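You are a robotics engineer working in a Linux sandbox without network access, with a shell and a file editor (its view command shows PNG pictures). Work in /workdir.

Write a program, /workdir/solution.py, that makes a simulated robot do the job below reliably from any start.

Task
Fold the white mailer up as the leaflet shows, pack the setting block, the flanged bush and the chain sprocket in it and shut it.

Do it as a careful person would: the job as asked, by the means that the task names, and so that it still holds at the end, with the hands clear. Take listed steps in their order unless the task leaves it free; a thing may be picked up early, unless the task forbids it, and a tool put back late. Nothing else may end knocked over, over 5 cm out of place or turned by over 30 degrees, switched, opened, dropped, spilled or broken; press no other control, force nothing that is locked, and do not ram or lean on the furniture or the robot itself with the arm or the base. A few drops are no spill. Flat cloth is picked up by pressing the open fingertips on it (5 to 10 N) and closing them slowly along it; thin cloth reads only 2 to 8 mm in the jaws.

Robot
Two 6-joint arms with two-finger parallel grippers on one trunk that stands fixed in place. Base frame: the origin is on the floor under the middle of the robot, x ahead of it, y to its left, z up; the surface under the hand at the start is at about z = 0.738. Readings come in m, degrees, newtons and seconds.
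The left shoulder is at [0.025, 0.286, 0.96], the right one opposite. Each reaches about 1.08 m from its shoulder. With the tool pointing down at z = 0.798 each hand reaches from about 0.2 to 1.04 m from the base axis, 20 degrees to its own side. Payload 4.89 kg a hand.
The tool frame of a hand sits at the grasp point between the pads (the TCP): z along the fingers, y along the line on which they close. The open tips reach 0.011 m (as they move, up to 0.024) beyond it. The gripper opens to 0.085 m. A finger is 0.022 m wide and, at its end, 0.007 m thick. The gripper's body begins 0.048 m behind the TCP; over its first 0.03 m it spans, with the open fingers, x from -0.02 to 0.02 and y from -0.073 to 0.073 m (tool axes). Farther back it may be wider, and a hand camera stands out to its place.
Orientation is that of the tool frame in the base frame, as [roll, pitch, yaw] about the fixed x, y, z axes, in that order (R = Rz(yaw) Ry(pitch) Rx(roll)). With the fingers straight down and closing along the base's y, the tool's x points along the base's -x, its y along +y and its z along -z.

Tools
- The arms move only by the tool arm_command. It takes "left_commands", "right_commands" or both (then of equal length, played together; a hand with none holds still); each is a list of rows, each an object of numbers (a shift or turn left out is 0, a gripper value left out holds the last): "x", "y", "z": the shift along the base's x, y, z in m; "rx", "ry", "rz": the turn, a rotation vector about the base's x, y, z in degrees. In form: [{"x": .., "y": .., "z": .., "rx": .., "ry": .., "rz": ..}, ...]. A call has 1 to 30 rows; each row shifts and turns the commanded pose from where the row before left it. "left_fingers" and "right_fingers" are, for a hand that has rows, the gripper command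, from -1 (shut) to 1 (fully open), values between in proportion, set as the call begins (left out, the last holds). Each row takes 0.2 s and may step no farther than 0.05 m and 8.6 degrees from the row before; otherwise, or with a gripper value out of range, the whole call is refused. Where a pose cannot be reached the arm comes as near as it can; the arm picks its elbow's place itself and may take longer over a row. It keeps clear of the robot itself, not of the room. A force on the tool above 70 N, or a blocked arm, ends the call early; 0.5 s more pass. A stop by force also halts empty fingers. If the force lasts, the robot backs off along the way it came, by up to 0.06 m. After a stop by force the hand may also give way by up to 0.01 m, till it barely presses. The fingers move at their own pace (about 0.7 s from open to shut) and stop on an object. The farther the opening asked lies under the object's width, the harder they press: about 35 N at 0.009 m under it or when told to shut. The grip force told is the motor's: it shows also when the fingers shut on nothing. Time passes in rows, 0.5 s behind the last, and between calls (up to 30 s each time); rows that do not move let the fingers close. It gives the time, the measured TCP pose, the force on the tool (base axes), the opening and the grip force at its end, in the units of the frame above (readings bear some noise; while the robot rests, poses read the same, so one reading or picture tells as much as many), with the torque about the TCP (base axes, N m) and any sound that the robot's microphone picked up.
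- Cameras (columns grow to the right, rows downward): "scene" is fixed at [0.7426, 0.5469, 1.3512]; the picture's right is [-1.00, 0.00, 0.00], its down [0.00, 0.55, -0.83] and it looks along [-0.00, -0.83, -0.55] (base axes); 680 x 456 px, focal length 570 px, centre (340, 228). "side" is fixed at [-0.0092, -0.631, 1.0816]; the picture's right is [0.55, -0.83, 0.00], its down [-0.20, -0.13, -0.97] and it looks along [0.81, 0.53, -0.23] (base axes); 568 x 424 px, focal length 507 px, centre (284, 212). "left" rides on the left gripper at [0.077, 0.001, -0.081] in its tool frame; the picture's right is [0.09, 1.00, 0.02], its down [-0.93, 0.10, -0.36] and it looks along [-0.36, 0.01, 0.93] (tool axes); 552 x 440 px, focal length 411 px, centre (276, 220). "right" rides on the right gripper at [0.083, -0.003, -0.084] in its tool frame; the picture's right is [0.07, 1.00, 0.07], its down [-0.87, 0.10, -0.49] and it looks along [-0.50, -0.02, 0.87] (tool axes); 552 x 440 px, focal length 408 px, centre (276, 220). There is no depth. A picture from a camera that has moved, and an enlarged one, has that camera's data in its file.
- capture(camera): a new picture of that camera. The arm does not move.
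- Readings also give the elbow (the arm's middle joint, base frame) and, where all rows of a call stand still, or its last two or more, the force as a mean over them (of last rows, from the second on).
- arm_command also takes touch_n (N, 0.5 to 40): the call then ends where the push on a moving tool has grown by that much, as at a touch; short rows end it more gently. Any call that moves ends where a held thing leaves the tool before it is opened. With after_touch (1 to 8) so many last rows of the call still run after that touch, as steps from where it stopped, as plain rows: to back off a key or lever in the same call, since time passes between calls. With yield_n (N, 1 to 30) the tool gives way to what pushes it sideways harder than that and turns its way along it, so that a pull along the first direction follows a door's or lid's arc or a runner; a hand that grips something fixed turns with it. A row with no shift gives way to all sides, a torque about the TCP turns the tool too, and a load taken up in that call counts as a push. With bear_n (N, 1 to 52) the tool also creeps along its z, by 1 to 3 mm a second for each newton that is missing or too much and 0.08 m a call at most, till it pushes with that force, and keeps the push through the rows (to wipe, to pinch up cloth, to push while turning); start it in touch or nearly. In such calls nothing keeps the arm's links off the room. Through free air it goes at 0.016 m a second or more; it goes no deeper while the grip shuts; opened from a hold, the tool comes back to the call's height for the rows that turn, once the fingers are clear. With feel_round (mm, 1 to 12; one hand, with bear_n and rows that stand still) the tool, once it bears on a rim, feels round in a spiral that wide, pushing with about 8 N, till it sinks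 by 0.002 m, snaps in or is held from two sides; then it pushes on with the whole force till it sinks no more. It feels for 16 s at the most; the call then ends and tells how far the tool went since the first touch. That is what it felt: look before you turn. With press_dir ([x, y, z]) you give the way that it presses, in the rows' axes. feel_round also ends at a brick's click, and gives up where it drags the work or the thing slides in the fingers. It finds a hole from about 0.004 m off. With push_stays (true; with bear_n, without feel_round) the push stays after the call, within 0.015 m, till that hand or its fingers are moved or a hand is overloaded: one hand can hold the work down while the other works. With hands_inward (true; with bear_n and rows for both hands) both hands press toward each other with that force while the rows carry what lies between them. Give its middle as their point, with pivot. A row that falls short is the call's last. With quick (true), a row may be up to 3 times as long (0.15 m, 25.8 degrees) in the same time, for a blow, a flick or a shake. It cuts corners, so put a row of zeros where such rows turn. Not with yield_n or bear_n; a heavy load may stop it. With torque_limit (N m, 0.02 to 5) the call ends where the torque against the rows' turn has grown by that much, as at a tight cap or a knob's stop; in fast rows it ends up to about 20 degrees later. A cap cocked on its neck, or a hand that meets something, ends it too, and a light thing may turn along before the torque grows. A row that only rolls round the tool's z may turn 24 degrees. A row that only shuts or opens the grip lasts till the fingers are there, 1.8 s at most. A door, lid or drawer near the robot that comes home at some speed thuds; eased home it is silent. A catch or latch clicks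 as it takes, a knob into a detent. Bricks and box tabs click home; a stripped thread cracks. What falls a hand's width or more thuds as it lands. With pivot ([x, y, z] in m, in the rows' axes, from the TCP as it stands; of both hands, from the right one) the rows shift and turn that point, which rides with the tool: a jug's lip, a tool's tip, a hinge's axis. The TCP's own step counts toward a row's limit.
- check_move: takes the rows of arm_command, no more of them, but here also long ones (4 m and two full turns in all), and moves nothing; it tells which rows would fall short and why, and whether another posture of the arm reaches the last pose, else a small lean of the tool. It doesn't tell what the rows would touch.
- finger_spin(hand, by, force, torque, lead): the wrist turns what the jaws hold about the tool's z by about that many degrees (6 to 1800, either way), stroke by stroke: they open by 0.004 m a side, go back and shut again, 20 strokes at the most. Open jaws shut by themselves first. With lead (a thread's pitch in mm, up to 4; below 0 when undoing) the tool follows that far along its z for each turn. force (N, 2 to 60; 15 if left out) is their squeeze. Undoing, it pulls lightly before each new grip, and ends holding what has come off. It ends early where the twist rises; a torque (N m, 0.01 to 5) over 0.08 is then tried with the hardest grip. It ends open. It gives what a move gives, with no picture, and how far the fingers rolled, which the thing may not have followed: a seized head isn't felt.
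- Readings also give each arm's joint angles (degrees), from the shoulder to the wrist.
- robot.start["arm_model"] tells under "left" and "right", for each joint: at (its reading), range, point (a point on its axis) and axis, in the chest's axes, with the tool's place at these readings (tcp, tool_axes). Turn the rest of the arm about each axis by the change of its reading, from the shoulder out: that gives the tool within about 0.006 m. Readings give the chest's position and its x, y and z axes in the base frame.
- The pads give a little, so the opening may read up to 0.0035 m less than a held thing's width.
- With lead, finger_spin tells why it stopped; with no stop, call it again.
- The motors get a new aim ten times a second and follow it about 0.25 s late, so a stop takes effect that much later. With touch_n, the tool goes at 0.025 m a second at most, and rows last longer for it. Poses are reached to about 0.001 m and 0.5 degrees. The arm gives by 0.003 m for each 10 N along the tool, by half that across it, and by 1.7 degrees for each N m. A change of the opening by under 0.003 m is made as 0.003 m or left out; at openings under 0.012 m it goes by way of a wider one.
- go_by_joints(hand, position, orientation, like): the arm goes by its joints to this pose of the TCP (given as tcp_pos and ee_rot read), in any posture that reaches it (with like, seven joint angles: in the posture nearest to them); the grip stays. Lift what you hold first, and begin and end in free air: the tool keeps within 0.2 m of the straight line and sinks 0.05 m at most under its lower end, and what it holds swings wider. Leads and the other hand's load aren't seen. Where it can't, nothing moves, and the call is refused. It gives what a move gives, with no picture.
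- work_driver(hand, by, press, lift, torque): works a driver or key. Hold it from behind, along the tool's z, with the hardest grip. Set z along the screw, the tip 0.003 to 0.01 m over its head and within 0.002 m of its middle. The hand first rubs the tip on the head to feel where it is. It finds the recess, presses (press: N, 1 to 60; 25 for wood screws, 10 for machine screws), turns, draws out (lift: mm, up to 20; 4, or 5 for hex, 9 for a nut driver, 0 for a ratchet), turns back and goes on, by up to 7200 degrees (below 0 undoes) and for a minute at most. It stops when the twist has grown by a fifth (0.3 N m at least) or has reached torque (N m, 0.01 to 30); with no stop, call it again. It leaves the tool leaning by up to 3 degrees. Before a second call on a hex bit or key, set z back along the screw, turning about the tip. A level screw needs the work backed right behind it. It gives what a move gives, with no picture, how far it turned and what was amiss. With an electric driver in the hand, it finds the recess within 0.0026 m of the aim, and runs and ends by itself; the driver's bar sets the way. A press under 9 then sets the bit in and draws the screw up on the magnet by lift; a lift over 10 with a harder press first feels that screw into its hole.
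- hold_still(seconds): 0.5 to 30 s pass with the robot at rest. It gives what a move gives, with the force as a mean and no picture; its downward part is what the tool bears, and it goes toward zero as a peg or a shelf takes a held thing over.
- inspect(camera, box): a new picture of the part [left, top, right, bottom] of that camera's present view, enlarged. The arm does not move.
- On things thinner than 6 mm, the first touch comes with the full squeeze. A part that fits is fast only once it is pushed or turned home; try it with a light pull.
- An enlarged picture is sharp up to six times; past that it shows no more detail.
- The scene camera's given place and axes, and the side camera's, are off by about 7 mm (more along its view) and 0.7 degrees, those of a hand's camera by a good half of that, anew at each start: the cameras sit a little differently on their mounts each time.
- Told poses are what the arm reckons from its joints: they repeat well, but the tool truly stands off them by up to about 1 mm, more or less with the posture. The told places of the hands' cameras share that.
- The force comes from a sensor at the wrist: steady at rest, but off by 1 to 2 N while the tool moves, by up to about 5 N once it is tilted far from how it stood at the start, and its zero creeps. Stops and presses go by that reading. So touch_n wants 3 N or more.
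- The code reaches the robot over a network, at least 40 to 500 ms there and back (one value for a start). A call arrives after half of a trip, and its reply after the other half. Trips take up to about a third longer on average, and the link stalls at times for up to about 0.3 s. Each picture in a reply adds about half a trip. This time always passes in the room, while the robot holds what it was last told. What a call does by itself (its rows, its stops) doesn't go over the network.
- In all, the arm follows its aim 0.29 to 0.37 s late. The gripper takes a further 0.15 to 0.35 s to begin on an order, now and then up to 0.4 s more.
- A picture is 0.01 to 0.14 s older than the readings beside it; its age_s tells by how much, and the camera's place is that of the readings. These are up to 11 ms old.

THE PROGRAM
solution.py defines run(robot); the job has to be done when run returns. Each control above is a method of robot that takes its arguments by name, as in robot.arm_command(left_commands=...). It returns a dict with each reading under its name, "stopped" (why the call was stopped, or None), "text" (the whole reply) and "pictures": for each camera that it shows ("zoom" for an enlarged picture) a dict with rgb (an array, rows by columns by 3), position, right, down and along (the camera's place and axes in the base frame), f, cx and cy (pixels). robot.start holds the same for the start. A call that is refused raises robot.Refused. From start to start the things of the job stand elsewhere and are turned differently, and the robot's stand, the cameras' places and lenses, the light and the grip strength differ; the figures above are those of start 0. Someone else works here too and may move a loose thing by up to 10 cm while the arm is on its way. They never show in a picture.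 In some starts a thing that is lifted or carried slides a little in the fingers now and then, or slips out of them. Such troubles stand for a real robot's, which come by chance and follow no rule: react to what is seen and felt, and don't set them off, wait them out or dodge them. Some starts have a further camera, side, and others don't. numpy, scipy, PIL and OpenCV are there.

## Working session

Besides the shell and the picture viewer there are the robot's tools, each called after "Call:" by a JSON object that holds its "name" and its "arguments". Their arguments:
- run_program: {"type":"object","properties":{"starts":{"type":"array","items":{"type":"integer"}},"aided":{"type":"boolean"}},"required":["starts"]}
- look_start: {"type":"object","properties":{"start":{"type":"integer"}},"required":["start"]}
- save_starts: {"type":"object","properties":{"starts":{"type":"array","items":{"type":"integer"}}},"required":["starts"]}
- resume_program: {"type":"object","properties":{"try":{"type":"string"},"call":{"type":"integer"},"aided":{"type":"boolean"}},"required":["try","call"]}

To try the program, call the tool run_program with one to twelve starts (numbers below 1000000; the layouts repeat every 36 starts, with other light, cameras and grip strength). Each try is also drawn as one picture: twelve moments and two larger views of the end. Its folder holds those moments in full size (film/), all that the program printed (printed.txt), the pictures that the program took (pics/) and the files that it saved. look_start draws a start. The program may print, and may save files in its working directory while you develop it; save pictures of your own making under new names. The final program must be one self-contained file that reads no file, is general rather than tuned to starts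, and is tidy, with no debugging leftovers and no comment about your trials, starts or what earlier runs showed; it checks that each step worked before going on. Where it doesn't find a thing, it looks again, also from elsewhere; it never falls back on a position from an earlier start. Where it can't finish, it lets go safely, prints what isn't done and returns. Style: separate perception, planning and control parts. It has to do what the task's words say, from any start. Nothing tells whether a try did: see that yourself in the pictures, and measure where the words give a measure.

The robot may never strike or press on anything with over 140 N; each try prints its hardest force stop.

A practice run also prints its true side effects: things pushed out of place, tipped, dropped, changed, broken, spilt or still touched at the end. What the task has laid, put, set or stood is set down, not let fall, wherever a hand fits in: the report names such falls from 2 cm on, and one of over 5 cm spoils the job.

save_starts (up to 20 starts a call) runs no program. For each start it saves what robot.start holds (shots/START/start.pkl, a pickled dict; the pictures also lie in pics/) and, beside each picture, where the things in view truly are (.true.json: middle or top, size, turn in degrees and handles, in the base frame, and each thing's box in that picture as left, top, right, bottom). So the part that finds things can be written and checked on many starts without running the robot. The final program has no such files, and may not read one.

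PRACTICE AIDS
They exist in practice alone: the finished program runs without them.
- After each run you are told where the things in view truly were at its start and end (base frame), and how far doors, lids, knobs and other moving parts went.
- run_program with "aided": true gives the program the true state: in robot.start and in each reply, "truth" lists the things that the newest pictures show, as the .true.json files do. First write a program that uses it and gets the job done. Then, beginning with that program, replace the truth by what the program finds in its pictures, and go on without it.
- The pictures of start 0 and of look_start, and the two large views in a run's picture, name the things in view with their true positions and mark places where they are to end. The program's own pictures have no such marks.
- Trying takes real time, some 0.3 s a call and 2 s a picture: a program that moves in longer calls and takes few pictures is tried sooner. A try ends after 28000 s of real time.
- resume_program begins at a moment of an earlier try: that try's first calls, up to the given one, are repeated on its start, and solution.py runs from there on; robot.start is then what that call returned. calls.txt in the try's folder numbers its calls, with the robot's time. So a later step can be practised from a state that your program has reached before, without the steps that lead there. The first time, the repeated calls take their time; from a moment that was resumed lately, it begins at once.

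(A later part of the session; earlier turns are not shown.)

```bash
cd /workdir && cat src/e_job.py
```

```text
# ======================================================================================
# The job
# ======================================================================================

PLACE = {"x": 8, "y": 8, "yaw": 4}
SURE, AGREED = 0.86, 0.72  # shares of the model's edges that are found where it puts them


def lens_doubts(hands):
    return {(hand.camera, k): doubt for hand in hands
            for k, doubt in enumerate((4, 4, 6, 0.4, 0.4, 0.4, 0.3))}


class Job:
    """The steps of the task, each with its check."""

    def __init__(self, robot):
        self.rig = Rig(robot)
        self.hands = self.rig.hands
        self.parts = [kind() for kind in SEATS]
        self.bench = self.mailer = self.side = None

    def steps(self):
        return [("find the mailer and the parts", self.survey),
                ("bring the blank to the bench's edge", self.slide_blank),
                ("raise the front and back walls", self.raise_walls),
                ("turn the mailer to the front", self.turn_to_front),
                ("fold in the ears", self.fold_all_ears),
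                ("roll the side walls over the ears", self.roll_sides),
                ("pack the parts", self.pack),
                ("fold the lid's wings and flap", self.fold_lid_edges),
                ("shut the lid", self.shut)]

    def at(self, local):
        return self.mailer.frame @ local

    def along(self, path):
        return [self.at(local) for local in path]

    def shifted(self, frame, x, y, z):
        """The frame, moved along the mailer's axes."""
        return shift(*self.mailer.frame[:3, :3] @ (x, y, z)) @ frame

    def above(self, height):
        return self.mailer.frame[2, 3] + height

    def rest(self, *hands):
        for hand in hands:
            if np.linalg.norm(difference(hand.pose, rest_pose(hand.side))) > 10:
                hand.fly(rest_pose(hand.side), 0)

    # ---- looking ---------------------------------------------------------------------

    def pictures_from(self, places):
        """Each hand's views from places(side), a list of (eye, target)."""
        views = []
        for hand in self.hands:
            self.rest(hand.other, hand)
            views += [hand.look(viewing_pose(hand.camera, *place)) for place in places(hand.side)]
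        self.rest(*self.hands)
        return views

    def survey_pictures(self):
        return self.pictures_from(lambda side: [
            ((x, -side * y, BENCH_HEIGHT + z), (target[0], -side * target[1], BENCH_HEIGHT))
            for (x, y, z), target in SURVEY])

    def calibrate(self, views, guess, doubts):
        """Fit the flat blank and the cameras' errors together; keep them if the views agree."""
        before = [hand.camera.error for hand in self.hands]
        found = fit_mailer(views, guess, {**PLACE, "size": 1, **doubts, **lens_doubts(self.hands)},
                           (16, 10, 6, 4, 3, 2, 1.5))
        if found.agreement > SURE:
            self.mailer = found
            return True
        for hand, error in zip(self.hands, before):
            hand.camera.error = error
        return False

    def feel_blank(self):
        """The blank as last seen, at the height where a fingertip finds it."""
        point = apply(self.mailer.frame, (0, 20, CARD))
        hand = self.rig.on(-point[1])
        hand.travel(tool(point + 12 * Z, -Z, -X), self.above(90), 0)
        hand.press(5, 14)
        error = hand.pose[2, 3] - point[2]
        hand.lift(90)
        if abs(error) > 12:
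            raise Trouble("the blank is not felt where it is seen")
        return Mailer(raised(self.mailer.frame, error))

    def survey(self):
        for _ in range(3):
            views = self.survey_pictures()
            if (self.calibrate(views, Mailer(find_blank(views, BENCH_HEIGHT)), {"z": 10})
                    and self.calibrate(views, self.feel_blank(), {})):
                break
        else:
            raise Trouble("the flat mailer is not seen")
        self.bench = Bench(views, self.mailer.frame)
        for part in self.parts:
            part.find(views, self.bench, self.parts)
        for part in self.parts:
            self.locate(part)

    def observe(self, hand, viewpoints, creases=(), cases=({},)):
        """Look at the mailer and refit it, with the named creases free.

        Each case gives angles that some creases may have now; the one that suits best is kept.
        """
        doubts = {**PLACE, **{name: 8 for name in creases}}
        guesses = [Mailer(self.mailer.frame, {**self.mailer.folds, **case}) for case in cases]
        for farther in (0, 55):
            views = [hand.look(raised(backed(place, farther), farther)) for place in viewpoints]
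            fits = []
            for reach, yaw_reach, enough in ((9, 4, SURE), (120, 30, AGREED)):
                fits += [fit_mailer(views, search_mailer(views, guess, reach, yaw_reach), doubts)
                         for guess in guesses]
                found = max(fits, key=lambda fit: fit.evidence)
                if found.agreement > enough:
                    if found.folds["lid"] > LID_LOWERED:
                        found.folds["lid"] = lowered_lid_angle(views, found)
                    self.mailer = found
                    return found.folds
        raise Trouble("the mailer is not seen as it should be")

    def viewpoints(self, hand, eyes, target):
        """Poses that show a point from the eyes; all are given as if on the mailer's right."""
        target, *eyes = apply(self.mailer.frame, np.array([target, *eyes]) * (hand.side, 1, 1))
        return [viewing_pose(hand.camera, eye, target) for eye in eyes]

    def observe_blank(self):
        middle = apply(self.mailer.frame, BALANCE)
        hand = self.rig.on(-middle[1])
        self.rest(hand.other)
        try:
            self.observe(hand, [overlook(hand, middle, 420)])
        except Trouble:
            views = self.survey_pictures()
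            if not self.calibrate(views, Mailer(find_blank(views, self.above(0))), {}):
                raise

    def observe_from(self, side, creases=(), cases=({},)):
        hand = self.rig.on(side)
        viewpoints = self.viewpoints(hand, [(200, -190, 250), (270, -5, 240)], (70, -10, 30))
        return self.observe(hand, viewpoints, ("front", "back", *creases), cases)

    def look_for(self, part, distance=320, reach=110, strictness=1.0):
        hand = self.rig.on(-part.place[1])
        self.rest(hand.other)
        hand.travel(overlook(hand, part.place, distance), self.clear_height(), 0)
        return part.find([hand.picture()], self.bench, self.parts, reach, strictness)

    def locate(self, part):
        """Find a part from close by: where it last was, or else on a sweep over the bench."""
        last = [] if part.frame is None else [part.frame]
        if last and self.look_for(part):
            return
        for frame in last + [self.bench.frame @ shift(x, y, 0) for x, y in SWEEP]:
            part.frame = frame
            if self.look_for(part, 390, 250, 0.7) and self.look_for(part):
                return
        raise Trouble(f"the {part.name} is not found")

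    # ---- moving parts ----------------------------------------------------------------

    def clear_height(self):
        return self.above(240 if self.mailer.folds.get("back") else 100)

    def others(self, part):
        return [other for other in self.parts if other is not part and not other.packed]

    def approach(self, part, grasp):
        """Close in on the part, looking twice; False if it is no longer where it was."""
        hand = grasp.hand
        self.rest(hand.other)
        hand.travel(backed(grasp.at(part.place), 110), self.clear_height(), grasp.opening)
        for reach, distance in ((110, 45), (20, 25)):
            before = part.frame
            if not part.find([hand.picture()], self.bench, self.parts, reach):
                self.locate(part)
                return False
            turned = wrap(yaw_of(part.frame) - yaw_of(before), 180)
            if np.linalg.norm(part.place - before[:3, 3]) > 8 or abs(turned) > 10:
                return False
            grasp.yaw += turned
            hand.fly(backed(grasp.at(part.place), distance))
        return True

    def take(self, part, grasp):
        hand = grasp.hand
        if not self.approach(part, grasp):
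            return False
        if not hand.move(grasp.at(part.place), touch_n=8):
            if abs(hand.grip(0) - grasp.width) < 7:
                hand.loaded = True
                return True
            hand.grip(grasp.opening)
        hand.move(backed(hand.aim, 60))
        return False

    def set_down(self, grasp, place, yaw, height):
        hand, seated = grasp.hand, grasp.at(place, yaw)
        hand.move(raised(seated, 24))
        hand.settle()
        if hand.opening < grasp.width - 12:
            raise Slipped("the fingers are empty")
        hand.move(raised(seated, -3), touch_n=3, step=3.0)
        hand.loaded = False
        hand.grip(hand.opening + 7)
        hand.move(raised(seated, height))

    def lose(self, part, hand):
        hand.loaded = False
        part.frame = level(*hand.pose[:2, 3], self.above(0), 0)
        hand.lift(40)
        self.locate(part)

    def park(self, part, box, needed, standing=None):
        """Set a part down out of the way, where it can be taken for packing."""
        others = self.others(part)
        grasp = plan_grasp(part, part.frame, self.hands, others, self.bench, standing)
        parking = grasp and plan_parking(part, grasp, self.hands, others, self.bench, box, needed)
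        if not parking:
            return False
        if self.take(part, grasp):
            frame, yaw = parking
            try:
                grasp.hand.move(raised(grasp.hand.aim, OVER_PARTS))
                grasp.hand.fly(raised(grasp.at(frame[:3, 3], yaw), OVER_PARTS))
                self.set_down(grasp, frame[:3, 3], yaw, 60)
                part.frame = frame
                self.locate(part)
            except Slipped:
                self.lose(part, grasp.hand)
        return True

    def clear_way(self, strokes):
        """Park one part that is in the way or would be hard to take later; False if none is."""
        box = station(self.bench, self.mailer.frame, PACKING_DEPTH)
        needed = keep_clear(self.bench, strokes)
        in_way = [part for part in self.parts if needed(part.place) > -part.radius - 12]
        awkward = [part for part in self.parts if part not in in_way and not plan_grasp(
            part, part.frame, self.hands, self.others(part), self.bench, box, True, 2)]
        if any(self.park(part, box, needed) for part in in_way + awkward):
            return True
        if in_way:
            raise Trouble(f"the {in_way[0].name} cannot be moved out of the way")
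        return False

    # ---- folding the tray ------------------------------------------------------------

    def stroke(self, count, frames):
        """Slide the blank through the frames under one or two fingertips."""
        if count == 1:
            spots = {self.rig.on(-apply(frames[0], BALANCE)[1]): BALANCE}
        else:
            spots = {hand: turning_spot(self.bench, frames, hand.side) for hand in self.hands}
        paths = {hand: fingertip_path(hand, frames, spot) for hand, spot in spots.items()}
        self.rest(*self.hands)
        for hand, path in paths.items():
            hand.travel(raised(path[0], 4), self.above(60), 0)
        self.rig.move({hand: [hand.aim] * 4 for hand in paths}, bear_n=10, press_dir=[0, 0, -1])
        self.rig.move({hand: [raised(p, 4) for p in path[1:]] for hand, path in paths.items()},
                      step=12.0, bear_n=10, press_dir=[0, 0, -1])
        for hand in paths:
            hand.aim = hand.pose
        self.rig.move({hand: [raised(hand.aim, 70)] for hand in paths})
        self.mailer.frame = frames[-1]

    def slide_blank(self):
        self.side = overhanging_side(self.bench)
        for _ in range(20):
            self.observe_blank()
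            goal = walls_station(self.bench, self.mailer.frame, self.side)
            off = inverse(goal) @ self.mailer.frame
            if abs(off[0, 3]) < 4 and abs(off[1, 3]) < 20 and abs(yaw_of(off)) < 2:
                if self.calibrate_closely():
                    return
            else:
                strokes = plan_strokes(self.bench, self.mailer.frame, goal)
                if not self.clear_way(strokes):
                    self.stroke(*strokes[0])
        raise Trouble("the blank does not stay at the bench's edge")

    def calibrate_closely(self):
        middle = apply(self.mailer.frame, (0, 20, CARD))
        views = self.pictures_from(lambda side: [
            (middle + self.bench.frame[:3, :3] @ (side * x, y, z), middle)
            for x, y, z in ((270, -20, 250), (30, -220, 320), (30, -40, 270), (-110, -15, 400))])
        return self.calibrate(views, self.feel_blank(), {})

    def raise_wall(self, end, start):
        """Bend the wall well past upright and hold it there, so that it springs back to upright."""
        hand = self.rig.on(self.side * end)

        def holding(first, last):
            return self.along(wall_grip(self.side, end, angle) for angle in steps(first, last, 6))

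        grip = holding(start, start)[0]
        self.rest(*self.hands)
        hand.swing(raised(backed(grip, 20), 150), True)
        hand.move(raised(backed(grip, 70), 40), backed(grip, 70), opening=34)
        hand.settle()
        hand.move(grip)
        if hand.grip(0) > 1:
            hand.move(*holding(start, WALL_OVERBEND))
            self.rig.wait(CREASE_SETS_IN)
            hand.move(*holding(WALL_OVERBEND, 88))
        hand.grip(30)
        hand.move(backed(hand.aim, 70), self.shifted(backed(hand.aim, 70), 0, end * 70, 150))
        hand.swing(rest_pose(hand.side), False)

    def raise_walls(self):
        hand = self.rig.on(-self.side)
        for _ in range(5):
            cases = [{"front": front, "back": back} for front, back in ((0, 0), (81, 0), (81, 81))]
            viewpoints = self.viewpoints(hand, [(-110, -200, 280), (-10, -230, 250)], (0, 0, 30))
            folds = self.observe(hand, viewpoints, ("front", "back"), cases)
            low = [end for end in (-1, 1) if folds[WALLS[end]] < 70]
            if not low:
                return
            self.raise_wall(low[0], folds[WALLS[low[0]]] * (folds[WALLS[low[0]]] > 15))
        raise Trouble("a wall does not stay up")

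    def turn_to_front(self):
        """Turn the mailer by its front wall, until both side panels overhang the bench's edge."""
        hand, grip = self.rig.on(-self.side), front_wall_grip(self.side)
        goal = station(self.bench, self.mailer.frame, SIDES_DEPTH)
        for _ in range(4):
            start = self.mailer.frame
            hand.travel(self.at(grip), self.above(150), 40)
            if hand.grip(0) > 1:
                hand.move(*(between(start, goal, share) @ grip for share in steps(0, 1, 0.05)))
                self.mailer.frame = goal
            hand.grip(30)
            hand.lift(130)
            self.observe_from(hand.side)
            off = inverse(goal) @ self.mailer.frame
            ends = apply(off, [(-170, 0, 0), (170, 0, 0)])
            if abs(off[0, 3]) < 25 and np.abs(ends[:, 1]).max() < 6:
                return
        raise Trouble("the mailer does not stay square to the bench's edge")

    def fold_ear(self, side, end):
        hand = self.rig.on(side)
        ready = ear_push(side, end, 0, 14)
        hand.fly(self.at(shift(side * 45, 0, 60) @ ready), EAR_OPENING)
        hand.fly(self.at(shift(side * 45, 0, 0) @ ready))
        path = [ready] + [ear_push(side, end, angle) for angle in steps(0, EAR_OVERBEND, 10)]
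        hand.move(*self.along(path))
        hand.move(self.at(ear_pinch(side, end)), opening=8)
        self.rig.wait(3)
        hand.move(*[self.at(ear_push(side, end, EAR_OVERBEND))] * 4, opening=EAR_OPENING)
        leaving = ear_push(side, end, 100)
        hand.move(self.at(leaving), self.at(shift(side * 70, 0, 0) @ leaving))

    def fold_ears(self, side):
        names = [(EARS[end], side) for end in (-1, 1)]
        cases = [dict(zip(names, angles)) for angles in itertools.product((97, 0), repeat=2)]
        for _ in range(3):
            for end, name in zip((-1, 1), names):
                if self.mailer.folds[name] < 80:
                    self.fold_ear(side, end)
            folds = self.observe_from(side, names, cases)
            if min(folds[name] for name in names) >= 80:
                return
        raise Trouble("an ear does not stay folded in")

    def hold_base(self, hand):
        hold = self.at(base_hold(hand.side))
        hand.fly(backed(hold, 130), 0)
        hand.fly(hold)
        hand.press(25)

    def hold_ears(self, hand):
        hand.fly(self.at(ears_grip(hand.side, 100, 77)), 36)
        hand.move(self.at(ears_grip(hand.side, 37, 77)), self.at(ears_grip(hand.side, 37)))
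        hand.settle()
        if hand.grip(1.5) < 2:
            raise Trouble("the ears are not between the fingers")

    def fold_all_ears(self):
        for side in (self.side, -self.side):
            holder = self.rig.on(-side)
            self.rest(holder.other)
            self.hold_base(holder)
            self.observe_from(side)
            self.fold_ears(side)
            holder.lift(20)
            holder.move(backed(holder.aim, 130))
            self.rest(holder)

    def square_walls(self, holder):
        """Draw the held ears down, which pulls the walls in, until they are upright."""
        for _ in range(6):
            folds = self.observe_from(-holder.side)
            drop = ears_drop(folds)
            if -1.8 < drop < 1.2:
                return
            if drop > 0:
                drop = holder.sink(drop, 32)
            else:
                holder.grip(36)
                self.hold_ears(holder)
                drop = -10
            folds.update({wall: folds[wall] + drop * rate for wall, rate in TILT_PER_DROP.items()})
        raise Trouble("the walls do not come upright")

    def edge_at(self, side):
        """The y of the bench's edge where the side panel ends."""
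        return -self.bench.depth_of(apply(self.mailer.frame, (side * 190, 0, 0)))

    def align(self, holder):
        """Slide the held mailer until its far side panel overhangs the bench as it should."""
        for _ in range(4):
            if abs(self.edge_at(-holder.side) + SIDES_DEPTH) < 6:
                return
            goal = station(self.bench, self.mailer.frame, SIDES_DEPTH)
            holder.move(goal @ inverse(self.mailer.frame) @ holder.aim, step=5.0)
            self.mailer.frame = goal
            self.observe_from(-holder.side)
        raise Trouble("the mailer does not stay square to the bench's edge")

    def lift_side(self, hand):
        for margin in (22, 27):
            path = self.along(side_lift(hand.side, self.edge_at(hand.side) - margin))
            hand.fly(path[0], 0)
            if not hand.move(path[1], touch_n=8, step=5.0):
                return hand.move(*path[2:], step=15.0)
        raise Trouble("the fingers do not get past the bench's edge")

    def roll_over(self, hand):
        """Stand the side panel up and roll it over the ears; the fingers end astride it."""
        if self.mailer.folds["outer", hand.side] < 20:
            self.align(hand.other)
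            self.lift_side(hand)
            hand.grip(ROLL_OPENING)
            hand.move(*self.along(side_roll(hand.side)))
        else:
            path = self.along(side_regain(hand.side))
            hand.fly(raised(path[0], 50), 30)
            hand.move(*path, step=10.0)

    def seat_tab(self, hand):
        """Squeeze the double wall flat and draw it down, so that its tab enters the slot."""
        for opening, z in ((30, 19), (0, 20), (0, 22)):
            hand.move(*[self.at(side_wall_grip(hand.side, z))] * 5, opening=opening)
        hand.sink(3.5, 34)
        hand.grip(60)
        hand.move(self.at(side_wall_grip(hand.side, 80)))

    def click_home(self, hand):
        hand.travel(self.at(side_wall_grip(hand.side, 59, 78)), self.above(100), 0)
        for force in (24, 36):
            hand.press(force, 8)
            if "click" in self.rig.sounds:
                break
        hand.lift(40)
        return "click" in self.rig.sounds

    def roll_side(self, hand):
        side, self.rig.sounds = hand.side, ""
        for _ in range(4):
            self.roll_over(hand)
            self.seat_tab(hand)
            cases = [side_folds(side, *angles) for angles in (SIDE_ROLLED, SIDE_SPRUNG)]
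            if self.observe_from(side, (), cases)["outer", side] > 80 and self.click_home(hand):
                return self.mailer.folds.update(side_folds(side, *SIDE_LOCKED))
        raise Trouble("a side wall's tab does not click home")

    def roll_sides(self):
        first, second = self.rig.on(-self.side), self.rig.on(self.side)
        self.hold_ears(first)
        self.square_walls(first)
        self.roll_side(second)
        second.fly(self.at(side_wall_grip(second.side, 75)), 30)
        second.fly(self.at(side_wall_grip(second.side, 24)))
        second.grip(0)
        second.press(10)
        first.grip(25)
        first.lift(15)
        first.move(backed(first.aim, 60))
        self.observe_from(first.side)
        self.roll_side(first)
        first.move(self.shifted(first.aim, first.side * 150, 0, 100))
        second.press(2)
        second.move(self.shifted(second.aim, 0, PACKING_DEPTH - SIDES_DEPTH, 0), step=12.0)
        self.mailer.frame = self.shifted(self.mailer.frame, 0, PACKING_DEPTH - SIDES_DEPTH, 0)
        second.grip(30)
        second.lift(80)
        self.rest(second)

    # ---- packing and shutting --------------------------------------------------------

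    def carry_in(self, part, grasp):
        hand, (x, y, _) = grasp.hand, SEATS[type(part)]
        yaw, depth = yaw_of(self.mailer.frame), apply(inverse(self.mailer.frame), part.place)[1]

        def over(x, y, z):
            return grasp.at(apply(self.mailer.frame, (x, y, z)), yaw)

        hand.move(raised(hand.aim, OVER_PARTS))
        if abs(apply(inverse(self.mailer.frame), part.place)[0]) < ROUND_WINGS and depth > 0:
            hand.fly(over(hand.side * ROUND_WINGS, depth, OVER_PARTS))
        hand.fly(over(hand.side * ROUND_WINGS, y - grasp.lean, OVER_PARTS))
        hand.move(over(hand.side * 150, y - grasp.lean, OVER_WALLS),
                  over(x, y - grasp.lean, OVER_WALLS), over(x, y, OVER_WALLS - 10))
        self.set_down(grasp, apply(self.mailer.frame, (x, y, CARD)), yaw, OVER_WALLS)
        hand.move(over(x, y - grasp.lean - 10, 110))
        part.frame = self.at(shift(x, y, 0))

    def check_packed(self, part, hand):
        view = hand.look(*self.viewpoints(hand, [(20, -110, 300)], (0, 0, 20)))
        if not part.find([view], self.bench, self.parts, 50, strictness=0.7):
            self.locate(part)
        x, y, _ = apply(inverse(self.mailer.frame), part.place)
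        part.packed = abs(x) < EAR_X and abs(y) < WALL_Y

    def try_packing(self, part):
        side = 1 if apply(inverse(self.mailer.frame), part.place)[0] > 0 else -1
        self.rest(self.rig.on(-side))
        self.observe_from(side, ["lid"])
        box, others = self.mailer.frame, self.others(part)
        grasp = plan_grasp(part, part.frame, self.hands, others, self.bench, box, True, -3)
        if grasp is None:
            self.park(part, box, keep_clear(self.bench, []), box)
        elif self.take(part, grasp):
            try:
                self.carry_in(part, grasp)
            except Slipped:
                self.lose(part, grasp.hand)
            self.check_packed(part, grasp.hand)

    def pack(self):
        for part in self.parts:
            for _ in range(8):
                self.try_packing(part)
                if part.packed:
                    break
            else:
                raise Trouble(f"the {part.name} could not be packed")

    def pinch(self, hand, grip):
        hand.fly(backed(self.at(grip), 80), 34)
        hand.fly(self.at(grip))
        if hand.grip(0) < 1:
            raise Trouble("the lid is not between the fingers")

    def let_go(self, hand):
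        hand.grip(30)
        hand.move(backed(hand.aim, 90))

    def bend_flap(self, hand):
        self.pinch(hand.other, lid_grip(-hand.side))
        ready = flap_push(hand.side, 0, 15)
        hand.fly(self.at(shift(hand.side * 110, 0, 0) @ ready), 0)
        angles = [*steps(0, FLAP_BEND, 10), 100, 80, 60, 50]
        hand.move(*self.along([ready] + [flap_push(hand.side, angle) for angle in angles]))
        hand.move(backed(hand.aim, 70))
        self.let_go(hand.other)

    def fold_wing(self, hand):
        side, folds = hand.side, self.mailer.folds
        self.pinch(hand.other, flap_grip(-side, folds["flap"]))
        ready = wing_push(side, 0, 15)
        hand.fly(self.at(shift(side * 60, 0, 20) @ ready), 0)
        hand.move(*self.along([ready] + [wing_push(side, a) for a in steps(0, WING_OVERBEND, 11)]))
        self.rig.wait(CREASE_SETS_IN)
        hand.move(*self.along([wing_push(side, a) for a in steps(WING_OVERBEND, 80, 16)]
                              + [shift(side * 70, 0, 0) @ wing_push(side, 80)]))
        self.let_go(hand.other)

    def observe_lid(self, *cases):
        """The lid's creases, which are as they last were or as in one of the cases."""
        hand = self.rig.on(-self.side)
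        self.rest(hand.other)
        eyes = [(170, 10, 390), (250, -150, 270), (30, -250, 300)]
        creases = ("lid", "flap", ("wing", -1), ("wing", 1))
        return self.observe(hand, self.viewpoints(hand, eyes, (0, 0, 65)), creases, ({}, *cases))

    def fold_lid_edges(self):
        """One hand steadies the lid while the other bends the flap or overbends a wing."""
        folds = self.observe_lid()
        for _ in range(7):
            open_wings = [hand for hand in self.hands if folds["wing", hand.side] < 87]
            if folds["flap"] > 35 and not open_wings:
                return
            self.rest(*self.hands)
            if folds["flap"] > 35:
                self.fold_wing(open_wings[0])
                folds = self.observe_lid({("wing", open_wings[0].side): 95})
            else:
                self.bend_flap(self.rig.on(self.side))
                folds = self.observe_lid({"flap": 50})
        raise Trouble("the lid's flap or a wing does not stay folded")

    def tuck(self, hand):
        """Lead the flap in, while the other hand keeps the box from sliding back."""
        stop, folds = self.at(back_stop(-hand.side)), self.mailer.folds
        hand.other.fly(self.shifted(backed(stop, 130), 0, 15, 0), 0)
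        hand.other.fly(self.shifted(stop, 0, 15, 0))
        hand.other.move(stop)
        path = self.along(tuck_path(hand.side, folds["lid"], folds["flap"]))
        hand.travel(path[0], self.above(235), TUCK_OPENING)
        hand.move(*path[1:])
        hand.lift(100)
        hand.other.move(self.shifted(stop, 0, 15, 0), self.shifted(backed(stop, 130), 0, 15, 0))

    def press_lid(self, hand):
        hand.travel(self.at(lid_press(90)), self.above(130), 0)
        hand.move(self.at(lid_press(53)), touch_n=15, step=5.0)
        hand.press(8)
        self.rig.wait(CREASE_SETS_IN)
        hand.lift(80)

    def shut(self):
        hand, folds = self.rig.on(-self.side), self.mailer.folds
        for _ in range(8):
            if folds["lid"] > LID_LOWERED:
                self.press_lid(hand)
            else:
                self.tuck(hand)
            folds = self.observe_lid(LID_SPRUNG, LID_TUCKED, LID_SHUT)
            if folds["lid"] > 88 and folds["flap"] > 70:
                return self.rest(hand)
        raise Trouble("the lid does not stay shut")

    def withdraw(self, hand):
        """Set down what the hand carries, let go and draw back."""
        hand.aim = hand.pose
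        if hand.loaded:
            hand.loaded = False
            hand.move(raised(hand.aim, self.above(5) - hand.aim[2, 3]), touch_n=4, step=5.0)
        hand.grip(hand.opening + 10)
        hand.move(backed(hand.aim, 90), touch_n=20)


def run(robot):
    job = Job(robot)
    todo = job.steps()
    try:
        while todo:
            todo[0][1]()
            todo.pop(0)
        print("The mailer is folded, packed and shut.")
    except Trouble as trouble:
        print(f"Stopped: {trouble}. Not done: {'; '.join(name for name, _ in todo)}.")
        for hand in job.hands:
            try:
                job.withdraw(hand)
            except Trouble as further:
                print(f"The {hand.name} hand could not draw back: {further}.")
```

```bash
cd /workdir && cat src/c1_plans.py
```

```text
# ---- where to look from --------------------------------------------------------------

BENCH_HEIGHT = 738.0  # as the robot's description gives it; measured before it is relied on
SURVEY = [((560, 430, 490), (790, 450)), ((720, 200, 490), (720, 420)),
          ((560, 130, 490), (790, 80)), ((675, 150, 450), (755, 130)),
          ((720, 430, 420), (740, 30))]  # eye and target of the left camera, over the bench
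SWEEP = ([(x, 340) for x in range(-500, 501, 200)]
         + [(x, 130) for x in range(500, -501, -200)])  # places on the bench for closer looks


def rest_pose(side):
    return tool((520, -side * 430, BENCH_HEIGHT + 330), -Z, -X)


def viewing_pose(camera, eye, target):
    """The hand's pose that shows the target a little above the fingers in the picture."""
    along = unit(np.subtract(target, eye))
    right = unit(np.cross(Z, along))
    lens = pose(np.stack([right, np.cross(along, right), along], 1), eye) @ turn(X, -7)
    return lens @ inverse(camera.mount)


def overlook(hand, target, distance):
    """A pose within reach that shows the target, from as steeply above as can be."""
    bearing = unit((target - hand.arm.points[0]) * (1, 1, 0))
    for slant in (20, 30, 40, 50, 60):
        c, s = cos_sin(slant)
        goal = viewing_pose(hand.camera, target + distance * (c * Z - s * bearing), target)
        if hand.arm.reaches(goal):
            return goal
    raise Trouble("no place within reach shows what is to be looked at")


# ---- sliding the flat blank ----------------------------------------------------------

BALANCE = np.array([0.0, 42.0, CARD])  # the blank's middle: it sweeps least when turned about it
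TURNING_DEPTH, WALLS_DEPTH, SIDES_DEPTH, PACKING_DEPTH = 130.0, 45.0, 15.0, 80.0


def station(bench, blank, depth, yaw=0.0):
    """The mailer's frame when its base lies this far in from the bench's edge."""
    return bench.frame @ level(0, depth, 0, yaw) @ inverse(rigid(blank)) @ blank


def overhanging_side(bench):
    """The side to bring over the bench's edge, so that both walls lie in the wrists' range."""
    return -1 if yaw_of(bench.frame) > -90 else 1


def walls_station(bench, blank, side):
    """Where the walls are raised: a side over the edge, turned half way toward the robot."""
    return (station(bench, blank, WALLS_DEPTH, -90 * side)
            @ turn(Z, -(yaw_of(bench.frame) + 90) / 2, (side * 68, 99, 0)))


def slid(frame, place, angle):
    """Frames of the blank as its middle goes straight to the place while it turns."""
    middle = apply(frame, BALANCE)
    return [shift(*(place - middle) * (share, share, 0)) @ turn(Z, angle * share, middle) @ frame
            for share in np.linspace(0, 1, 9)]


def plan_strokes(bench, frame, goal):
    """Strokes that take the blank to the goal, each as (number of hands, frames on the way)."""
    strokes, turntable = [], apply(bench.frame, (0, TURNING_DEPTH, 0))
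    along, depth, _ = apply(inverse(bench.frame) @ frame, BALANCE)
    angle = wrap(yaw_of(goal) - yaw_of(frame))
    if abs(along) > 80 or depth > TURNING_DEPTH + 20 or (depth < 90 and abs(angle) > 20):
        way = slid(frame, apply(bench.frame, (along, TURNING_DEPTH, 0)), 0)
        strokes.append((1, way + slid(way[-1], turntable, 0)))
    count = int(abs(angle) / 50) + 1
    for place in [turntable] * (count - 1) + [apply(goal, BALANCE)]:
        strokes.append((2, slid(strokes[-1][1][-1] if strokes else frame, place, angle / count)))
    return strokes


def turning_spot(bench, frames, side):
    """Where on the blank a fingertip has most leverage while it stays over the bench."""
    spots = corners(range(-170, 171, 10), range(-80, 231, 10), [CARD])
    spots = spots[within(BLANK, spots) > 17]
    ways = np.array([apply(inverse(bench.frame) @ frame, np.vstack([spots, BALANCE]))
                     for frame in frames])
    arms = ways[:, :-1] - ways[:, -1:]
    merit = np.minimum(side * arms[..., 0], 160).min(0) - 0.5 * np.abs(arms[..., 1].mean(0))
    return spots[np.argmax(merit - 1000 * (ways[:, :-1, 1].min(0) < 25))]


def fingertip_path(hand, frames, spot):
    """Poses that ride on a spot of the blank, leaning no more than reach asks for."""
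    halfway = rigid(frames[len(frames) // 2])
    point = apply(halfway, spot)
    bearing = unit((point - hand.arm.points[0]) * (1, 1, 0))
    for lean in (0, 12, 25, 38):
        c, s = cos_sin(lean)
        local = inverse(halfway) @ tool(point, s * bearing - c * Z, -bearing, (min(lean, 8), 0, 0))
        path = [rigid(frame) @ local for frame in frames]
        if hand.arm.reaches(*path[::4], path[-1]):
            return path
    raise Trouble("the blank lies out of reach")


# ---- folding: poses of a hand in the mailer's frame ----------------------------------
# `side` is -1 for the mailer's left and 1 for its right, `end` -1 for its front and 1 for its back.

WALLS, EARS = {-1: "front", 1: "back"}, {-1: "front ear", 1: "back ear"}
WALL_OVERBEND, EAR_OVERBEND, WING_OVERBEND, FLAP_BEND = 141, 140, 160, 110
CREASE_SETS_IN = 18  # seconds; a crease held that long keeps about 0.6 of its bend


def wall_grip(side, end, angle):
    """Holding the front or back wall by its corner that overhangs the bench."""
    (c, s), x, y = (cos_sin(45), 66, -78) if end < 0 else (cos_sin(35), 68, 99)
    flat = tool((side * x, y, CARD / 2), (-side * c, -end * s, 0), end * c * Y - side * s * X)
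    wall = PANELS[WALLS[end]]
    return turn(wall.axis, angle, wall.hinge) @ flat


def front_wall_grip(side):
    return tool((0, -54, 22), -Z, side * X)


def base_hold(side):
    return tool((side * 20, 12, 12), (-side * 0.3, 0.55, -1), -Y, (8, 0, 0))


EAR_OPENING = 44.0


def ear_push(side, end, angle, gap=0.0):
    """The tip of one open finger against an ear that is folded this far."""
    c, s = cos_sin(angle)
    wall_lean = 33 / np.tan(np.radians(np.interp(angle, (0, 30, 90, 140), (80, 89, 89, 85))))
    off = CARD / 2 + 3.5 * abs(c) + gap
    x, y = EAR_X + 28 * c + off * s, WALL_Y + wall_lean - 28 * s + off * c
    return tool((side * x, end * (y + EAR_OPENING / 2 + 3.5), 33), (-side * 0.866, 0, -0.5), -Z,
                (-11, 0, tip_level(EAR_OPENING)))


def ear_pinch(side, end):
    """Squeezing a folded ear against its wall."""
    return tool((side * 58, end * 49, 33), (-side * 0.866, 0, -0.5), -Z, (-11, 0, 0))


TILT_PER_DROP = {"front": 0.95, "back": 1.25}  # degrees for each millimetre that held ears sink


def ears_drop(folds):
    """How far to draw the ears down for upright walls; none may lean in on the side walls."""
    walls, rates = np.array([(folds[wall], rate) for wall, rate in TILT_PER_DROP.items()]).T
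    return min((87.5 - walls.mean()) / rates.mean(), *((89.5 - walls) / rates))


def ears_grip(side, z, x=EAR_X):
    """Holding both ears of a side where they meet."""
    c, s = cos_sin(35)
    return tool((side * x, -3, z), (0, s, -c), -Y, (0, 0, -18.5))


ROLL_OPENING = 50.0
SIDE_SPRUNG, SIDE_ROLLED, SIDE_LOCKED = (51, 52, 63), (90, 80, 99), (90, 94, 85)


def side_folds(side, outer, top, inner):
    return {("outer", side): outer, ("top", side): top, ("inner", side): inner,
            ("front ear", side): 90, ("back ear", side): 90}


def side_push(side, x, y, z, lean, opening=0.0, thickness=7.0):
    """The inner fingertip at a point by the side panel; the hand leans outward and off the lid."""
    c, s = cos_sin(lean)
    upright = tool((0, 0, 0), (-side * s, 0, -c), -Y,
                   (0, side * (opening / 2 + thickness), tip_level(opening)))
    return shift(side * x, min(y, -8), z) @ turn(X, np.interp(lean, (35, 55), (12, 0))) @ upright


def side_lift(side, y):
    """Down past the bench's edge, under the side panel's overhang, and up with it."""
    path = [side_push(side, x, y, z, 55) for x, z in ((207, 30), (207, -12), (174, -12))]
    for angle in steps(0, 60, 10):
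        c, s = cos_sin(angle)
        path.append(side_push(side, SIDE_X + 87 * c + 1.5 * s, np.interp(angle, (20, 60), (y, 0)),
                              1.5 + 87 * s - 1.5 * c, np.interp(angle, (35, 90), (55, 35))))
    return path


def side_roll(side):
    """The inner wall is rolled over the ears until the open fingers straddle the double wall."""
    path = []
    for angle in steps(0, 150, 8):
        (c, s), (half_c, half_s) = cos_sin(angle), cos_sin(angle / 2)
        path.append(side_push(side, SIDE_X - 6 * half_s - 33 * s + 1.5 * c, 0,
                              51.5 + 6 * half_c + 33 * c + 1.5 * s,
                              np.interp(angle, (0, 100), (35, 0)), ROLL_OPENING,
                              np.interp(angle, (70, 110), (7, 0))))
    return path


def side_regain(side):
    """The outer finger stands up a side wall that sprang half open; the inner one rolls it over."""
    return [side_push(side, x, 0, z, lean, 30, -30) for x, z, lean in (
        (140, 32, 55), (112, 36, 55), (86.5, 45, 55), (86.5, 45, 28), (86.5, 45, 0), (86.5, 19, 0))]


def side_wall_grip(side, z, x=EAR_X):
    return tool((side * x, -6, z), (0, 0.21, -1), -Y)


def from_side(side, point, lean, contact=(0, 0, 0)):
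    c, s = cos_sin(lean)
    return tool(point, (-side * s, 0, -c), side * X, contact)


def lid_grip(side):
    return from_side(side, (side * 58, WALL_Y, 116), 55)


def flap_grip(side, angle):
    return (turn(X, angle, (0, WALL_Y, LID_Z + LID_LENGTH))
            @ from_side(side, (side * 42, WALL_Y, 171), 55))


def tips_offset(angle):
    """From the side of the shut fingertips that touches a panel at this angle to their middle."""
    return 8 * np.clip(3 * cos_sin(angle)[0], -1, 1)


def wing_push(side, angle, gap=0.0):
    (c, s), off = cos_sin(angle), CARD / 2 + gap
    x, y = WING_X + 28 * c + off * s, WALL_Y - 28 * s + off * c
    return from_side(side, (side * x, y + tips_offset(angle), 115), 60, (-11, 0, 0))


def on_flap(lid, flap, radius, gap=0.0):
    """The y and z of a point on the flap's outer face."""
    (c, s), (flap_c, flap_s), off = cos_sin(lid), cos_sin(lid + flap), CARD / 2 + gap
    return (WALL_Y - LID_LENGTH * s - radius * flap_s + off * flap_c,
            LID_Z + LID_LENGTH * c + radius * flap_c + off * flap_s)


def flap_push(side, angle, gap=0.0):
    y, z = on_flap(0, angle, 30, gap)
    return from_side(side, (side * 25, y + tips_offset(angle), z), 35, (11, 0, 0))


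TUCK_OPENING = 38.0
LID_LOWERED = 62  # the lid stays past this angle only with its flap in the box
LID_SPRUNG, LID_TUCKED, LID_SHUT = (
    {"lid": lid, "flap": flap} for lid, flap in ((42, 56), (82, 96), (91, 89)))


def back_stop(side):
    return tool((side * 15, WALL_Y, 34), (-side * 0.82, -0.36, -0.57), -Y, (11, 0, 0))


def corner_grip(side, lid, flap, radius, gap=0.0):
    """Open fingers over the flap's crease: a tip on the flap and, if it reaches, one on the lid."""
    c, s = cos_sin(flap)
    under_lid = radius * s + (1 - c) * CARD / 2
    c, s = cos_sin(max(0, lid - np.degrees(np.arccos(under_lid / TUCK_OPENING))))
    return tool((0, *on_flap(lid, flap, radius, gap)), (0, s, -c), side * X,
                (0, side * TUCK_OPENING / 2, tip_level(TUCK_OPENING)))


def tuck_path(side, lid, flap):
    """The flap is bent in and the lid drawn down; then the flap slides in past the front finger."""
    path = [corner_grip(side, lid, flap, 29, gap) for gap in (35, 8)]
    for share in steps(0, 1, 0.05)[1:]:
        bend = np.interp(share, (0, 0.25, 0.75), (flap, 97, 113.5))
        path.append(corner_grip(side, lid + (68 - lid) * share, bend, 29))
    for lid in steps(70, 84, 2):
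        path.append(corner_grip(side, lid, 178 - lid, min(29, LID_LENGTH * cos_sin(lid)[0] - 6),
                                (lid - 70) / 3))
    return path


def lid_press(z):
    return tool((0, -34, z), -Z, -Y)


# ---- moving the parts ----------------------------------------------------------------

SEATS = {Sprocket: (-33, 19, 20), Bush: (30, 24, 20), Block: (13, -23, 3)}  # x, y, the hand's lean
OVER_PARTS, OVER_WALLS, ROUND_WINGS = 30.0, 68.0, 215.0


class Grasp:
    """A way to take a part: the jaws close along `yaw` and the hand leans about that line."""

    def __init__(self, hand, yaw, lean, width):
        self.hand, self.yaw, self.lean, self.width = hand, yaw, lean, width
        self.opening = min(width + 22, 85)

    def at(self, place, yaw=None):
        c, s = cos_sin(self.lean)
        return level(*place, self.yaw if yaw is None else yaw) @ tool(
            (0, 0, 14 + self.lean / 15), (0, s, -c), -Y, (0, 0, tip_level(self.width) - 6))

    def clearance(self, place, others, bench, box):
        """The least gap between the open hand and other parts, the leaflet and the open box."""
        bodies = finger_bodies(self.opening) + WRIST_BODIES
        points = apply(self.at(place), np.vstack([(body + body[:, None]).reshape(-1, 3) / 2
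                                                  for body in bodies]))
        heights = points[:, 2] - place[2]
        gaps = [np.where(bench.depth_of(points) > 300, bench.room(points) + 0.35 * heights, 99)]
        gaps += [np.linalg.norm(points[heights < 25, :2] - other.place[:2], axis=1) - other.radius
                 for other in others]
        if box is not None:
            beyond = np.abs(apply(inverse(box), points)) - (115, 55, 195)
            gaps.append(np.linalg.norm(np.maximum(beyond, 0), axis=1) - 25)
        return min(gap.min() for gap in gaps)


def plan_grasp(part, frame, hands, others, bench, box=None, to_pack=False, least_gap=-12.0):
    """The best grasp of the part where it has this frame, or None. With to_pack, one that fits in
    the box as well."""
    place, options = frame[:3, 3], []
    on_right = apply(inverse(bench.frame if box is None else box), place)[0] > 0
    for hand in hands:
        own_side = bool((hand.side > 0) == on_right)
        bearing = place - hand.arm.points[0]
        easy = np.degrees(np.arctan2(bearing[1], bearing[0])) - 90
        if isinstance(part, Block):
            ways = [(easy + wrap(yaw_of(frame) + across - easy, 180), width)
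                    for across, width in ((0, part.grip_width), (90, part.width))[:2 - to_pack]]
        else:
            ways = [(easy + change, part.grip_width) for change in range(-90, 91, 15)]
        leans = [SEATS[type(part)][2]] * own_side if to_pack else (3, 20, 35, 50)
        for (yaw, width), lean in itertools.product(ways, leans):
            grasp = Grasp(hand, yaw, lean, width * part.size)
            gap = grasp.clearance(place, others, bench, box)
            if gap > least_gap:
                merit = min(gap, 15) - abs(yaw - easy) / 20 - lean / 8 + 5 * own_side
                options.append((merit, grasp))
    for _, grasp in sorted(options, key=lambda option: -option[0]):
        if grasp.hand.arm.reaches(grasp.at(place), backed(grasp.at(place), 110)):
            return grasp
    return None


def keep_clear(bench, strokes):
    """How deep points lie in the area that the blank sweeps or the hands need for folding."""
    outlines = [apply(frame, at_height(BLANK, 0)) for _, frames in strokes for frame in frames]
    outlines.append(apply(bench.frame, circle(195, 0, (0, WALLS_DEPTH))))
    outlines.append(apply(bench.frame, at_height(mirrored([(290, 0), (290, 160)]), 0)))
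    return Region(bench.chart, np.any([bench.chart.fill(outline) for outline in outlines], 0))


def plan_parking(part, grasp, hands, others, bench, box, needed):
    """The nearest free frame for a part from which it can be packed, and the grasp's yaw there."""
    spots = apply(bench.frame, corners(range(-600, 601, 20), range(80, 401, 20), [0]))
    spots = spots[(needed(spots) < -60) & (bench.bare(spots) > 38) & (bench.room(spots) > 70)]
    for other in others:
        spots = spots[np.linalg.norm(spots - other.place, axis=1) > 95]
    for spot in sorted(spots, key=lambda spot: np.linalg.norm(spot - part.place)):
        for change in (0, -30, 30, -60, 60, -90, 90):
            frame = level(*spot, yaw_of(part.frame) + change)
            square = abs(wrap(yaw_of(frame) - yaw_of(box), 180)) < 50 or not isinstance(part, Block)
            if (square and plan_grasp(part, frame, hands, others, bench, box, True, 10)
                    and grasp.hand.arm.reaches(grasp.at(spot, grasp.yaw + change))):
                return frame, grasp.yaw + change
    return None
```

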